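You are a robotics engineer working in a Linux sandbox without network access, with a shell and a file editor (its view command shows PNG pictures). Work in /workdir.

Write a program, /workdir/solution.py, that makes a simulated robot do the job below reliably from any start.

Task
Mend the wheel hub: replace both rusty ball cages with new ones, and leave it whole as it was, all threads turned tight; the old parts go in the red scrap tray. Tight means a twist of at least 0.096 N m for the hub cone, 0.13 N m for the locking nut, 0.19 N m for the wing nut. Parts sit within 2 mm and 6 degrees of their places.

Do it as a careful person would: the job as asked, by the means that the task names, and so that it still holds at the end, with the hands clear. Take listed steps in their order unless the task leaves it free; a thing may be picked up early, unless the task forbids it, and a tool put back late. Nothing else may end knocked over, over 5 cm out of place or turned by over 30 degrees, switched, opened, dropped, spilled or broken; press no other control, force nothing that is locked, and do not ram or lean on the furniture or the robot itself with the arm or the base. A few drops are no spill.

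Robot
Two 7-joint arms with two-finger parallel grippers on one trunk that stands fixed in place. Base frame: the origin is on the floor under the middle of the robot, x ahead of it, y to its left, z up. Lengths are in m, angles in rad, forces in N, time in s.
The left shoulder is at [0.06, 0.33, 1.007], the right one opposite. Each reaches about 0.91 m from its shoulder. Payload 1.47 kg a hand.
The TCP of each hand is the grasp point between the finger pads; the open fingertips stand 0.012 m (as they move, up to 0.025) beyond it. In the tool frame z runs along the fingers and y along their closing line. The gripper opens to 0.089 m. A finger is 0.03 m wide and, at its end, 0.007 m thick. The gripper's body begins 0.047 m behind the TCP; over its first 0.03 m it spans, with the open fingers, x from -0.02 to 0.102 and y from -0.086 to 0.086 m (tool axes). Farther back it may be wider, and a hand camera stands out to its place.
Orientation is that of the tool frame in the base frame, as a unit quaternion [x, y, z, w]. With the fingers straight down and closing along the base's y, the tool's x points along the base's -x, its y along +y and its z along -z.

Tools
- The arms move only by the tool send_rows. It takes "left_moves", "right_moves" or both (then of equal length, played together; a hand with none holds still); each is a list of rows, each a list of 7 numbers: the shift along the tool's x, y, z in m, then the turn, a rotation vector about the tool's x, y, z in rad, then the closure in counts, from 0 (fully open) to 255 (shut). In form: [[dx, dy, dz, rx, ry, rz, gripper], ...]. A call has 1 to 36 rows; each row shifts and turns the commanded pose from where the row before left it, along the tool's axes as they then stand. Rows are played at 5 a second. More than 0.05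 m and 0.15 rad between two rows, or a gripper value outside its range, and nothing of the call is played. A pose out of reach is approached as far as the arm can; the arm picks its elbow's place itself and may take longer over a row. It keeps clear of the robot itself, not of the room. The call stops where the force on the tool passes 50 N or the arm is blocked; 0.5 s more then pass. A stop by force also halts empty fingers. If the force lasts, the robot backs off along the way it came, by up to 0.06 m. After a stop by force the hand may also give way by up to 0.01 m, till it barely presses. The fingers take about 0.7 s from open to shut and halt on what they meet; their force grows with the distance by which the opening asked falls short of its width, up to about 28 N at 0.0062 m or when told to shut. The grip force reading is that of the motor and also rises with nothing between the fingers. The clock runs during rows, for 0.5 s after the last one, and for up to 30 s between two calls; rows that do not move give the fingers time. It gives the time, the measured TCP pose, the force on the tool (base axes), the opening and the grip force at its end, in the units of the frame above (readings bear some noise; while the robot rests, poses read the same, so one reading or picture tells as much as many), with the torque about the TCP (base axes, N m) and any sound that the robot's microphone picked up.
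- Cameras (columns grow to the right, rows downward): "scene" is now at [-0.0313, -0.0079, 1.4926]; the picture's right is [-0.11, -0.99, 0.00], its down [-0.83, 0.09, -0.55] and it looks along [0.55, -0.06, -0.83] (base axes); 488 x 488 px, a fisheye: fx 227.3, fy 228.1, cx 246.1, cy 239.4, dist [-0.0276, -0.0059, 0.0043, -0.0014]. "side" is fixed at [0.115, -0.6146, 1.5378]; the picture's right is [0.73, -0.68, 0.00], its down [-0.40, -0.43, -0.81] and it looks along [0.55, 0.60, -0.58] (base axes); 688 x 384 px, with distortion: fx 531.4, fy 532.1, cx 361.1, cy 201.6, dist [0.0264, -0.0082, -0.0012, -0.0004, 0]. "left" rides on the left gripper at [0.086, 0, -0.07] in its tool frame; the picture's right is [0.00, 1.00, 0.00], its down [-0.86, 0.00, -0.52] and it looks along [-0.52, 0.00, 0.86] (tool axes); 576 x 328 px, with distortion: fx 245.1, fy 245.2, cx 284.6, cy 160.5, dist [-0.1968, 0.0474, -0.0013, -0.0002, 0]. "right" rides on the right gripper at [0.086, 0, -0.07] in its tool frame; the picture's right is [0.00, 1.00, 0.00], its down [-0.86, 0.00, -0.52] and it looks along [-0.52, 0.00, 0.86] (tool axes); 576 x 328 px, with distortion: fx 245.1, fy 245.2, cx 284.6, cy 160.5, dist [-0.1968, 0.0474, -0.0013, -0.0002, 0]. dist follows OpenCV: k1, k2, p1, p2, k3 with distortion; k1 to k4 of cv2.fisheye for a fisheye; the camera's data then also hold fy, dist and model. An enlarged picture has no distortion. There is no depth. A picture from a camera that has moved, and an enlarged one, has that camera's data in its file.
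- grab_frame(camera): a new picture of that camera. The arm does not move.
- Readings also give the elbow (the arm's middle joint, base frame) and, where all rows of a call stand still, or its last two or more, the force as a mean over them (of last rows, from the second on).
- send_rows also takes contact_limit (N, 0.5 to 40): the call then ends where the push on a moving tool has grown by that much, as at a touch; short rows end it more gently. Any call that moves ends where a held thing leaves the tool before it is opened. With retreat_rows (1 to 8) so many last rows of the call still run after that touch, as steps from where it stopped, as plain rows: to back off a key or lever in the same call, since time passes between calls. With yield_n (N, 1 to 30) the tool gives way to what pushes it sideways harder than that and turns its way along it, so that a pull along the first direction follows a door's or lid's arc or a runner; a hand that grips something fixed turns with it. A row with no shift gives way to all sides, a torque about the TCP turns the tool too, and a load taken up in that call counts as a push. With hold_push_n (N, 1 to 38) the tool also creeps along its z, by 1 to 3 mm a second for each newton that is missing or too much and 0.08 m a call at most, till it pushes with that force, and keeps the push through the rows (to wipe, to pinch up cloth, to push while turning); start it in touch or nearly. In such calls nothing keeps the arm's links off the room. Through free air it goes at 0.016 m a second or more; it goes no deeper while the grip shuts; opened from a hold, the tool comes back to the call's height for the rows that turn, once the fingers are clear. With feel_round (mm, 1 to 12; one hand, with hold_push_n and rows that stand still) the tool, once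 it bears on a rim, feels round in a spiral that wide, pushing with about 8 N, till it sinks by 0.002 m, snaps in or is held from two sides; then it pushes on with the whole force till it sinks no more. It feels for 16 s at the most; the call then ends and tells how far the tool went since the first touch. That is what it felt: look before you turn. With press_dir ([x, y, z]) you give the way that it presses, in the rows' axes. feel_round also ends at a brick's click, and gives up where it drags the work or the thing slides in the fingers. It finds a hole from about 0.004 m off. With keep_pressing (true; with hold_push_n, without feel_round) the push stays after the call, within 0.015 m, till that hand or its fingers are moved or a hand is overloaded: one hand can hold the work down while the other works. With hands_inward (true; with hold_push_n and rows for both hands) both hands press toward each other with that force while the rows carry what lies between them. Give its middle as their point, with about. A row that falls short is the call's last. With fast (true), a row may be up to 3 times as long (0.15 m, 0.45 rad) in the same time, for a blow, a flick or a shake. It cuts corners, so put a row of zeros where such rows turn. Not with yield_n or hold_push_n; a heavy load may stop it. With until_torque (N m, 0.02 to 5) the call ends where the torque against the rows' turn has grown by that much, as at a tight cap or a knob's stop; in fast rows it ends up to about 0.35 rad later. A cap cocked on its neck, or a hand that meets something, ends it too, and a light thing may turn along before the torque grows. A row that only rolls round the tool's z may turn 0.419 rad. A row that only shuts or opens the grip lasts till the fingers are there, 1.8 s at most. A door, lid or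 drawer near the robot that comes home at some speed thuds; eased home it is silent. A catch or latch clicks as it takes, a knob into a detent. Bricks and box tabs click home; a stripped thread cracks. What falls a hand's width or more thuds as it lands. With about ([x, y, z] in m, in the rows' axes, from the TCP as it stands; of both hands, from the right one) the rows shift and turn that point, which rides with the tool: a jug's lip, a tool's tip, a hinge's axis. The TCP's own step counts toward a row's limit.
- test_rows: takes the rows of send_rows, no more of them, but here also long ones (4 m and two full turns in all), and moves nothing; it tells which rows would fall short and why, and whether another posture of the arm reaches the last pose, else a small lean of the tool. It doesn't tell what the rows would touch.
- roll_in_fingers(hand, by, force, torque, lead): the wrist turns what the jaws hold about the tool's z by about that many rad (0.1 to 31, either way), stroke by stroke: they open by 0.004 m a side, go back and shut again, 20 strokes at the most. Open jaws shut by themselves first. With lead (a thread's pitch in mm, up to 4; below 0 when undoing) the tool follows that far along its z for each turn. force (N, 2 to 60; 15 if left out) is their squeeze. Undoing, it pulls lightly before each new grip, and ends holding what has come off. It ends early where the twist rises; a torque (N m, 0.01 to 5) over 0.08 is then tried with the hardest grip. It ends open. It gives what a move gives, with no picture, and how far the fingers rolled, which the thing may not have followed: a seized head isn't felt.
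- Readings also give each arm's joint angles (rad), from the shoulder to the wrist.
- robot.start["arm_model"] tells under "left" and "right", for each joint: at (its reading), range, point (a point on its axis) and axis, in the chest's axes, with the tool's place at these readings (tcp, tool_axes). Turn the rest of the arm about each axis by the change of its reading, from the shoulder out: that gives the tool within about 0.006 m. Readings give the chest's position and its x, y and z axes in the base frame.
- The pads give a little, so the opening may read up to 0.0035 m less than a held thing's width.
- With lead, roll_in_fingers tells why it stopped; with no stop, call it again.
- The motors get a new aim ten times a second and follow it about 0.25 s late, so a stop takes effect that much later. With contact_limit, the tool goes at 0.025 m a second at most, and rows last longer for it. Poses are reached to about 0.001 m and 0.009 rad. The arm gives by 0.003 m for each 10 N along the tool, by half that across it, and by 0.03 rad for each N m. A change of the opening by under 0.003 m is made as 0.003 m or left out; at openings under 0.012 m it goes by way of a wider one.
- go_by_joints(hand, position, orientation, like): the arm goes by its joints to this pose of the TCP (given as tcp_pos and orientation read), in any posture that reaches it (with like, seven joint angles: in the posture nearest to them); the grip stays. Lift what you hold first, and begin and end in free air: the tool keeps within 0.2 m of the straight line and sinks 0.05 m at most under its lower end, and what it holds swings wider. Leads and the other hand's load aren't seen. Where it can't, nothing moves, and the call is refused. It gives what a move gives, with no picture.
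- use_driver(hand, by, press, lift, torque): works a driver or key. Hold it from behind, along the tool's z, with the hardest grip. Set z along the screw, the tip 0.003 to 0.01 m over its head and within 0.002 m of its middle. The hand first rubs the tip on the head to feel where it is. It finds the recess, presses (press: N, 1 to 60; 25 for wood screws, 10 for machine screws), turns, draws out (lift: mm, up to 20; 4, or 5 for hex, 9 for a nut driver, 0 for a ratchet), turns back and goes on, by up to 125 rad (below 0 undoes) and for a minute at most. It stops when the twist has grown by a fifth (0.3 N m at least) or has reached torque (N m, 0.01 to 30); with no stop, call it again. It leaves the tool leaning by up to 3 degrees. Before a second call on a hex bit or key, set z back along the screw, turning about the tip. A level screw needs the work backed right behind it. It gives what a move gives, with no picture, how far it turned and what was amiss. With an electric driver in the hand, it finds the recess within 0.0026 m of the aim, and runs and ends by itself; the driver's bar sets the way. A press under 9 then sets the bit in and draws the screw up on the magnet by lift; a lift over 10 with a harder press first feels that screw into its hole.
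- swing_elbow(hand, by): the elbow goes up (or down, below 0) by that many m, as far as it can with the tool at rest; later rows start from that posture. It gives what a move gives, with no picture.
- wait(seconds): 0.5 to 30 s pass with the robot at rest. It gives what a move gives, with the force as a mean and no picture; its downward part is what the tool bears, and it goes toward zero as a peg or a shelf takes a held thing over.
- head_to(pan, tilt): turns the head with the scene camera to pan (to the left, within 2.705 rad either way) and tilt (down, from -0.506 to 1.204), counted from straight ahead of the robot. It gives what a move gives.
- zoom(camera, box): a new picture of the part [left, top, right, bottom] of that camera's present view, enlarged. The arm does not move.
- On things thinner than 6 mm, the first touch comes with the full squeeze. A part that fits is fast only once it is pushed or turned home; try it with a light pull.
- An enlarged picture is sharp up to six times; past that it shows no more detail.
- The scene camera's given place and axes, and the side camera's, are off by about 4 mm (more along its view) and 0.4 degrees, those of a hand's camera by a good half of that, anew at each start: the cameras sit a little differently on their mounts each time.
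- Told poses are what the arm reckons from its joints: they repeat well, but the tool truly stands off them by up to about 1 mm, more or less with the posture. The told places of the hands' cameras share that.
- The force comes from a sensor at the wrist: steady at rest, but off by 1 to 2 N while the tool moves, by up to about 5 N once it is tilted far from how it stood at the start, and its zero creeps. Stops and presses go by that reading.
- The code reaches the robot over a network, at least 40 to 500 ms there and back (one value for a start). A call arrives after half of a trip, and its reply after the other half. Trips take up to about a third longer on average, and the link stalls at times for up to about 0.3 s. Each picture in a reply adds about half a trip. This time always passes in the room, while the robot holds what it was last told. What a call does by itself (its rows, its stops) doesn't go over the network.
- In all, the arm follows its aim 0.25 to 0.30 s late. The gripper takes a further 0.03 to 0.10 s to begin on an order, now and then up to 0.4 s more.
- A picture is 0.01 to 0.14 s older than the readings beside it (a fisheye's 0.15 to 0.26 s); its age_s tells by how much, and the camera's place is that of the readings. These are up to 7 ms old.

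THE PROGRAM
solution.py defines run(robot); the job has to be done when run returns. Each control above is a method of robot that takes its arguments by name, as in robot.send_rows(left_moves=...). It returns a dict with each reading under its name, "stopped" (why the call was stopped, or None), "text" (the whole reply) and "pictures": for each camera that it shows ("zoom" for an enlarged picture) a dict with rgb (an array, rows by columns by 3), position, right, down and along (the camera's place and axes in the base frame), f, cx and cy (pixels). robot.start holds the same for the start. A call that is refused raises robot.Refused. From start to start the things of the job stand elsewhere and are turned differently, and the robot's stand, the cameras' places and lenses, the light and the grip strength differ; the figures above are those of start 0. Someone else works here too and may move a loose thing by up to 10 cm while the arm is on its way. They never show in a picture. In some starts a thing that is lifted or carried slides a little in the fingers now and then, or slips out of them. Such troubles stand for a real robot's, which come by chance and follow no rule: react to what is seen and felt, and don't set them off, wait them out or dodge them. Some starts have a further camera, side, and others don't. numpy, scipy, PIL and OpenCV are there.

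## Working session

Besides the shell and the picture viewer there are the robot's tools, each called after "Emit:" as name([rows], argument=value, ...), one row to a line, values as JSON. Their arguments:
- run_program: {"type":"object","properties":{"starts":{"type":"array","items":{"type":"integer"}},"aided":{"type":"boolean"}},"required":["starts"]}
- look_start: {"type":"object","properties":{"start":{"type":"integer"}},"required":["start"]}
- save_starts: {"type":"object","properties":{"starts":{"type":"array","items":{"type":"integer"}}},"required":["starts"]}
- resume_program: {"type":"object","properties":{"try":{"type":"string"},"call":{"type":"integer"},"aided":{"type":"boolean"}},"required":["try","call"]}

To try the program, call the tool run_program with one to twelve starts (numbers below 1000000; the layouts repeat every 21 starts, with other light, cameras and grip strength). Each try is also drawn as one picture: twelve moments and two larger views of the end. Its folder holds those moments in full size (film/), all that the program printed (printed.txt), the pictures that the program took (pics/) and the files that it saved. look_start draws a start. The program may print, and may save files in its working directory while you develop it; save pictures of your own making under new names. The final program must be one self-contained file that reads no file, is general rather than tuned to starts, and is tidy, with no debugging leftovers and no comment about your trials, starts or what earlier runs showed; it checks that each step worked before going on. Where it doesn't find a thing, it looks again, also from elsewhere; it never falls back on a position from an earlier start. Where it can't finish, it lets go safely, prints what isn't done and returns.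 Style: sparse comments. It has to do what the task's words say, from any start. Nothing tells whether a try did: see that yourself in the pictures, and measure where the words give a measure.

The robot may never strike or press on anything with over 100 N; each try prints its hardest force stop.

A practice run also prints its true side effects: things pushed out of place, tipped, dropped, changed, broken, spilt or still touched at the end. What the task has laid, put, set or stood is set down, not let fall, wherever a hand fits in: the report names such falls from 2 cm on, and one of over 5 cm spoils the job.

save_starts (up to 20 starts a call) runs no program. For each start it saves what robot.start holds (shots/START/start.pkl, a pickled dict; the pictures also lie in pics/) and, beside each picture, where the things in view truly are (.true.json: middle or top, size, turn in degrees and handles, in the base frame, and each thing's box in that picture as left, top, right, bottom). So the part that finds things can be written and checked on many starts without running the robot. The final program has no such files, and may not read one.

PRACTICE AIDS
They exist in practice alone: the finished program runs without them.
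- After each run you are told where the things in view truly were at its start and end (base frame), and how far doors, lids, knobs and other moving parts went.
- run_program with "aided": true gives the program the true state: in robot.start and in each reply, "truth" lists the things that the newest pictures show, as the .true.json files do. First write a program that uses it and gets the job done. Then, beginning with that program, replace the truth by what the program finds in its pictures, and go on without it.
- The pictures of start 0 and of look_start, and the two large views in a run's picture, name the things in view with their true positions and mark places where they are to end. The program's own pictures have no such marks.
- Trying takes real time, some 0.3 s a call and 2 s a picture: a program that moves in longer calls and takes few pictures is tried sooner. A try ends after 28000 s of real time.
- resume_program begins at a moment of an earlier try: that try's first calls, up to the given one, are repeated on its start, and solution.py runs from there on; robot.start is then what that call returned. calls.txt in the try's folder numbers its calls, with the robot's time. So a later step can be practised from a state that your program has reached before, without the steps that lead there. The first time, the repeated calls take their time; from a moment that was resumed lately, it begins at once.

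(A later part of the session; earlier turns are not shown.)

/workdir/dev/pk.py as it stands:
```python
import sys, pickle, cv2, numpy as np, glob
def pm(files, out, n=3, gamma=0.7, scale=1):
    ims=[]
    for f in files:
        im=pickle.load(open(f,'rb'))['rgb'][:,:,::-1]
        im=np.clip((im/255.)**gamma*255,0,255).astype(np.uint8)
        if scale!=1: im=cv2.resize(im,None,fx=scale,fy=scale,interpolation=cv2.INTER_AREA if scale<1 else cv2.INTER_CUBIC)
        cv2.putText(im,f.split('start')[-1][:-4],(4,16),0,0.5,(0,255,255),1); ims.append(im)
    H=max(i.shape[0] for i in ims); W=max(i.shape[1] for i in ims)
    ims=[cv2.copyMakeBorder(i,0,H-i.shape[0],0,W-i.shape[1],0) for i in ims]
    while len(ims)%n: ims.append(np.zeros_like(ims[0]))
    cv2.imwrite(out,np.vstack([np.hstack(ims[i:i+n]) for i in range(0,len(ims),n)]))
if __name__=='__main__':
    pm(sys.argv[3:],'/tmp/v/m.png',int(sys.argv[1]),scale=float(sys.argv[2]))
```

```bash
cd /workdir && for n in 3 4 9; do echo == $n; grep -E "^B|^hub|seated|torques|twist|off|set " runs/020_start$n/log.txt | cut -c1-125 | sed -e 's/F \[[^]]*\]//' -e 's/  */ /g' | cut -c1-100; done | head -70; ls runs/020_start3 | tr '\n' ' '
```

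```text
== 3
B 0.7589413601349979
 146 off 6.47 [ -0.3 0. 189.1] w18.9 Tz 0.0 | wing n [ 0 0 174] y58 t0
hub [-0.38 0.2 ] [0.08717798 0.1 ]
 158 set -0.1 [-113.9 59.8 26.4] w18.9 Tz 0.01 far along as the tool got | wing n [-114 60 
 243 off 6.72 [ -0.6 0.9 180.3] w16.8 Tz 0.01 | lockin [ 0 0 159] y167 t0
 255 set -0.2 [-115.5 0. 25.8] w16.8 Tz 0.0 far along as the tool got | lockin [-115 0 
 274 set 0.3 [-114.6 -59.9 26.3] w34.9 Tz 0.01 far along as the tool got | dust s [-115 -60 
 336 off 5.05 [ -0.5 0.5 167. ] w17.2 Tz 0.0 | hub co [ 0 0 141] y-73 t0
 348 set 1.3 [-34.7 200.1 32.8] w17.2 Tz 0.0 far along as the tool got | hub co [-35 200 7] y-8
 420 set 0.4 [-35.4 279.3 72.8] w51.7 Tz -0.05 far along as the tool got | hub sh [-28 281 36] y
 491 seated -0.3 [-9.4 -0.7 71.8] w25.2 Tz -0.06 | new ba [-105 -150 15] y-90 t0; new ba [ 0 0 55] 
 529 seated 0.4 [ -6.2 -1.2 128. ] w51.7 Tz -0.02 far along as the tool got | hub sh [ 1 -1 91] y-90
 560 seated 0.8 [ -0.1 0.5 152.4] w26.0 Tz -0.01 far along as the tool got | new ba [ 0 0 132] y-9
 603 seated -2.9 [ 0. -0.4 163.8] w16.8 Tz -0.02 far along as the tool got | hub co [ 0 0 138] y-7
 640 twist 2.50 [ -0.4 0.5 160.8] w17.2 Tz -0.07 e is now the measured one | hub co [ 0 0 135] y
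 torques [0.14, 0.18, 0.39]
 677 seated 0.0 [ 0. 0.1 159.5] w34.9 Tz -0.02 far along as the tool got | dust s [ 0 0 139] y-9
 709 seated -0.4 [ -0.8 0.9 177.7] w16.8 Tz -0.02 far along as the tool got | lockin [ 0 0 156] y16
 786 twist 5.83 [ -0.3 -0.3 174.6] w16.8 Tz -0.12 e is now the measured one | lockin [ 0 0 150] y-1
 torques [0.17, 0.12, 0.16, 0.19, 0.17, 0.21, 0.21, 0.26, 0.24, 0.24, 0.23, 0.27, 0.25, 0.27, 0.28, 
 838 seated 0.2 [ -0.2 -0.4 187.1] w18.9 Tz -0.03 far along as the tool got | wing n [ 0 0 172] y5
 946 twist 5.50 [ -0.4 1.2 182.9] w18.5 Tz -0.21 e is now the measured one | wing n [ 0 0 166] y7
 torques [0.17, 0.22, 0.21, 0.18, 0.1, 0.1, 0.04, 0.11, 0.21, 0.18, 0.26, 0.29, 0.31, 0.31, 0.62]
== 4
B 0.7578413601349978
 127 off 6.45 [ -0.1 0.3 189.8] w18.2 Tz -0.01 | wing n [ 0 -1 176] y55 t0
hub [-0.19 0.73] [0.07348469 0.0509902 ]
 137 set -0.1 [-114.4 59.3 26.4] w18.2 Tz 0.0 far along as the tool got | wing n [-114 58 12
 214 off 6.70 [ -0.8 0.7 182.1] w16.6 Tz -0.02 | lockin [ 0 0 160] y163 t1
 225 set 1.2 [-115.5 0.5 27.2] w16.6 Tz -0.02 far along as the tool got | lockin [-115 0 
 244 set 0.2 [-114.6 -60.7 26.2] w34.9 Tz -0.02 far along as the tool got | dust s [-115 -62 
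 301 off 5.04 [ -0.4 1.5 167.3] w16.6 Tz -0.01 | hub co [ 0 0 142] y-77 t0
 313 set 1.5 [-35.8 199.7 33. ] w16.6 Tz -0.02 far along as the tool got | hub co [-35 199 8] y
 376 set 0.3 [-35.7 281.2 72.7] w51.5 Tz -0.05 far along as the tool got | hub sh [-29 282 37] y-
 440 seated -0.8 [-9.2 0.9 71.3] w25.0 Tz -0.01 | new ba [-105 -150 16] y-90 t0; new ba [-1 0 56] y
 470 seated -0.2 [ -6.1 0.4 127.2] w51.5 Tz 0.0 | hub sh [ 0 0 92] y-90 t1
 499 seated 0.9 [ 0. 0.5 152.4] w25.9 Tz -0.01 far along as the tool got | new ba [ 0 0 133] y-
 529 seated -3.1 [ -0.7 0.8 164.2] w16.6 Tz -0.01 far along as the tool got | hub co [ 0 0 139] 
 564 twist 2.50 [ -0.5 0.7 160.5] w16.6 Tz -0.13 e is now the measured one | hub co [ 0 0 136] 
 torques [0.14, 0.29]
 592 seated -0.2 [ 0.1 0.5 158.7] w34.9 Tz -0.02 far along as the tool got | dust s [ 0 0 140] y-
 614 seated -0.3 [ -0.5 0.8 179.2] w16.6 Tz -0.03 far along as the tool got | lockin [ 0 0 157] y
 689 twist 5.83 [ -0.2 1. 172.9] w16.6 Tz -0.1 e is now the measured one | lockin [ 0 0 151] y-
 torques [0.12, 0.16, 0.14, 0.14, 0.23, 0.21, 0.19, 0.22, 0.22, 0.23, 0.24, 0.24, 0.26, 0.26, 0.31]
 733 seated 0.0 [ -0.2 0.7 186.3] w18.2 Tz -0.03 far along as the tool got | wing n [ 0 0 173] y
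 833 twist 5.50 [ -0.3 0.6 180.8] w18.2 Tz -0.23 e is now the measured one | wing n [ 0 0 167] 
 torques [0.18, 0.22, 0.21, 0.19, 0.16, 0.15, 0.1, 0.05, 0.09, 0.21, 0.22, 0.27, 0.29, 0.31, 0.31, 0
== 9
B 0.7589413601349979
 121 off 6.44 [ -0.1 0.1 189.4] w18.6 Tz 0.0 | wing n [ 0 0 175] y47 t0
hub [-0.15 -0.01] [0.10954451 0.12 ]
 132 set -0.1 [-114.5 59.9 26.4] w18.6 Tz 0.01 far along as the tool got | wing n [-114 60 12
 207 off 6.69 [ -0.5 -0.4 179.9] w16.7 Tz 0.0 | lockin [ 0 0 159] y159 t0
 217 set -0.6 [-115.4 -0.3 25.4] w16.7 Tz 0.01 far along as the tool got | lockin [-115 0 
 234 set 0.3 [-114.5 -59.5 26.3] w35.0 Tz 0.0 far along as the tool got | dust s [-114 -59 7
 296 off 5.86 [ -0.6 -0.5 167.3] w16.7 Tz 0.0 | hub co [ 0 -1 141] y-141 t0
 306 set 2.1 [-35.9 200.4 33.6] w16.7 Tz 0.0 far along as the tool got | hub co [-36 201 7] y-67
 360 set 1.0 [-35.8 281.7 73.4] w51.7 Tz 0.0 far along as the tool got | hub sh [-30 284 36] y-6
 414 seated -0.6 [-8.7 0.8 71.5] w25.1 Tz 0.03 far along as the tool got | new ba [-105 -150 15] y-
 442 seated 0.2 [ -6.1 0.3 129. ] w51.7 Tz 0.05 far along as the tool got | hub sh [ 0 0 91] y-90 t
 466 seated 0.3 [ 0. -0.1 152.2] w25.8 Tz 0.01 far along as the tool got | new ba [ 0 0 131] y-9
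 494 seated -3.1 [ -0.5 0.1 164.6] w16.7 Tz 0.01 far along as the tool got | hub co [ 0 0 138] y-1
 527 twist 2.50 [ -0.4 0. 162.2] w16.7 Tz -0.16 e is now the measured one | hub co [ 0 0 135] y-1
 torques [0.17, 0.18, 0.31]
 551 seated 0.0 [ -0.2 -0.5 159.8] w35.0 Tz 0.01 far along as the tool got | dust s [ 0 0 139] y-9
 575 seated -1.7 [ 0. -0.1 175.6] w16.7 Tz 0.0 far along as the tool got | lockin [ 0 0 156] y159
 645 twist 5.83 [ -0.4 0.5 171.1] w16.7 Tz -0.08 e is now the measured one | lockin [ 0 0 150] y
 torques [0.18, 0.16, 0.17, 0.19, 0.2, 0.19, 0.23, 0.2, 0.24, 0.24, 0.27, 0.27, 0.28, 0.28, 0.33]
 681 seated 0.4 [ 0. 0.1 186.8] w18.6 Tz 0.01 far along as the tool got | wing n [ 0 0 172] y4
calls.txt film film.png log.txt p00_start.pkl p01_over1.pkl p02_over2.pkl p03_cal0.pkl p04_wing0.pkl p05_cal1.pkl p06_wing1.pkl p07_cal2.pkl p08_wing2.pkl p09_cal3.pkl p10_wing3.pkl p11_wing.pkl p12_held_wing.pkl p13_parked_wing.pkl p14_lock.pkl p15_held_lock.pkl p16_parked_lock.pkl p17_held_dust.pkl p18_parked_dust.pkl p19_hub .pkl p20_held_hub .pkl p21_parked_hub .pkl p22_upper.pkl p23_held_rusty.pkl p24_tray.pkl p25_tray_after.pkl p26_shell.pkl p27_held_hub .pkl p28_parked_hub .pkl p29_lower.pkl p30_held_rusty.pkl p31_tray.pkl p32_tray_after.pkl p33_bare.pkl p34_new0.pkl p35_onto_new .pkl p36_lower_new.pkl p37_fetch_hub .pkl p38_fetchf_hub .pkl p39_onto_hub .pkl p40_shell_on.pkl p41_new1.pkl p42_onto_new .pkl p43_upper_new.pkl p44_fetch_hub .pkl p45_fetchf_hub .pkl p46_onto_hub .pkl p47_done_hub .pkl p48_fetch_dust.pkl p49_fetchf_dust.pkl p50_onto_dust.pkl p51_fetch_lock.pkl p52_fetchf_lock.pkl p53_onto_lock.pkl p54_done_lock.pkl p55_fetch_wing.pkl p56_fetchf_wing.pkl p57_onto_wing.pkl p58_done_wing.pkl p59_end.pkl pics printed.txt solution.py 
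```

```bash
cd /workdir && python3 - <<'E'
import sys,glob; sys.path.insert(0,'dev')
from pk import pm
f=[]
for n in (3,5,8,9):
    for t in ('fetch_hub','fetch_dust','fetch_lock','fetch_wing','new1'):
        f.append(sorted(glob.glob('runs/020_start%d/p*_%s*.pkl'%(n,t)))[-1])
pm(f,'/tmp/v/m.png',5,gamma=1,scale=0.5)
f=[]
for n in (3,5,8):
    for t in ('start','over1','over2'):
        f.append(sorted(glob.glob('runs/020_start%d/p*_%s*.pkl'%(n,t)))[-1])
pm(f,'/tmp/v/m2.png',3,gamma=1,scale=0.8)
E
```

```text
(no output)
```

View /tmp/v/m.png

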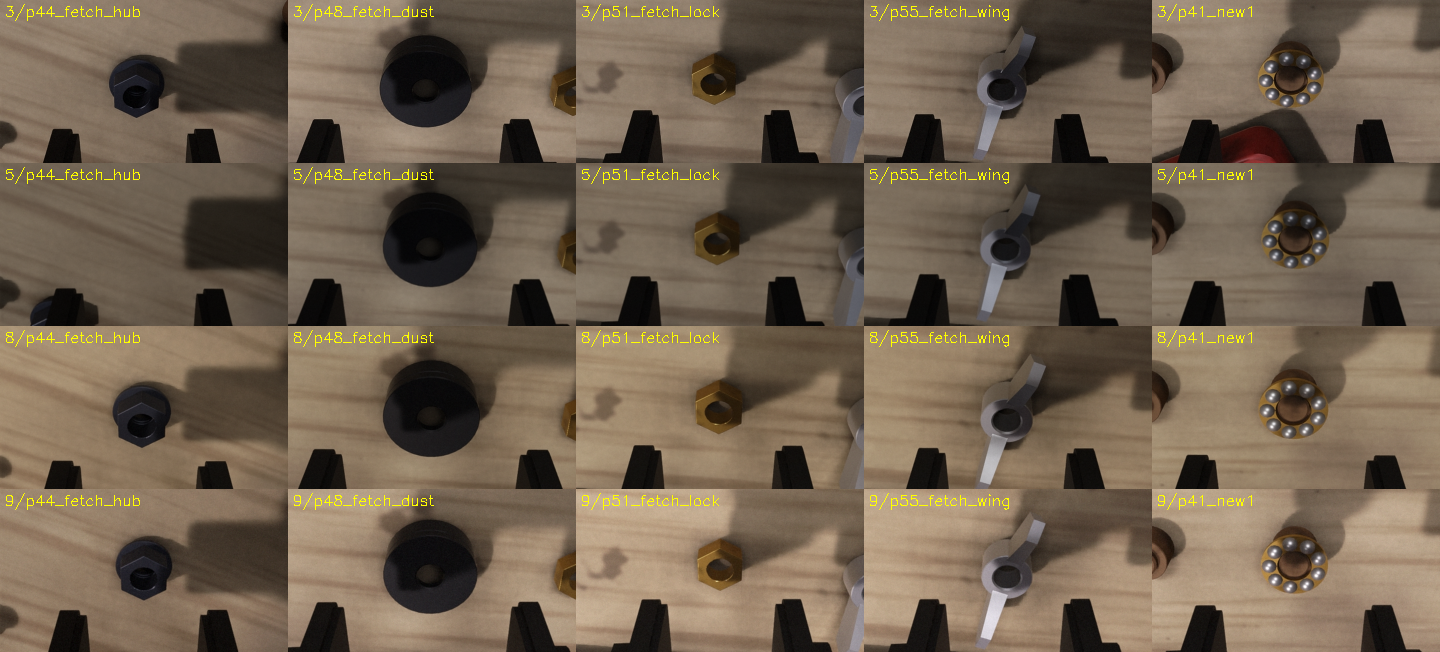

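View /tmp/v/m2.png

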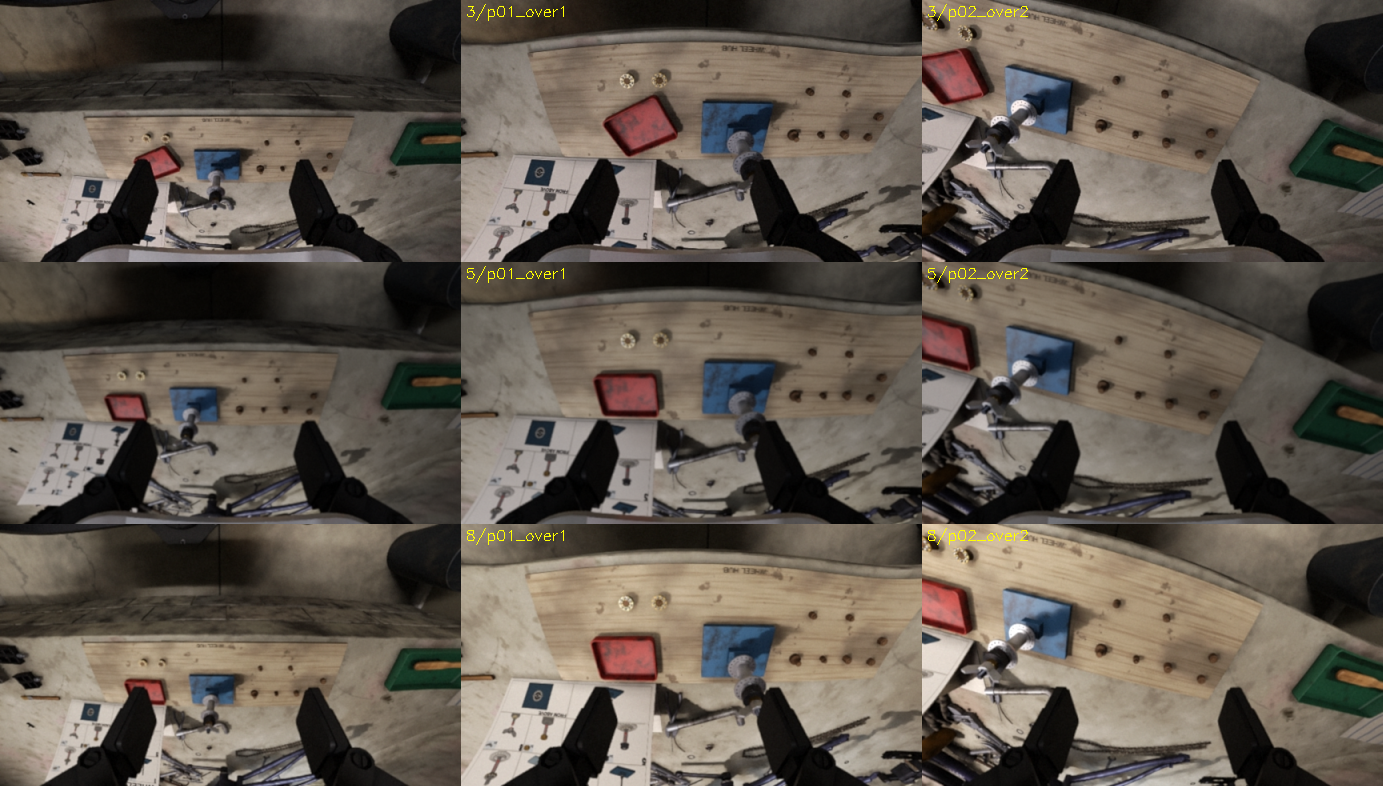

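```bash
cd /workdir && python3 - <<'E'
import sys,glob; sys.path.insert(0,'dev')
from pk import pm
g=lambda n,t,i=-1: sorted(glob.glob('runs/020_start%d/p*_%s*.pkl'%(n,t)))[i]
f=[g(9,'onto_new',0),g(9,'onto_hub',0),g(9,'onto_new'),g(9,'onto_hub'),g(9,'onto_dust'),g(9,'onto_lock'),g(9,'onto_wing'),g(9,'cal0'),g(9,'wing0'),g(9,'wing1'),g(9,'lower_new'),g(9,'shell_on'),g(9,'upper_new'),g(9,'done_hub'),g(9,'done_wing'),g(9,'fetch_hub',0)]
pm(f,'/tmp/v/m.png',4,gamma=0.9,scale=0.62)
E
```

```text
(no output)
```

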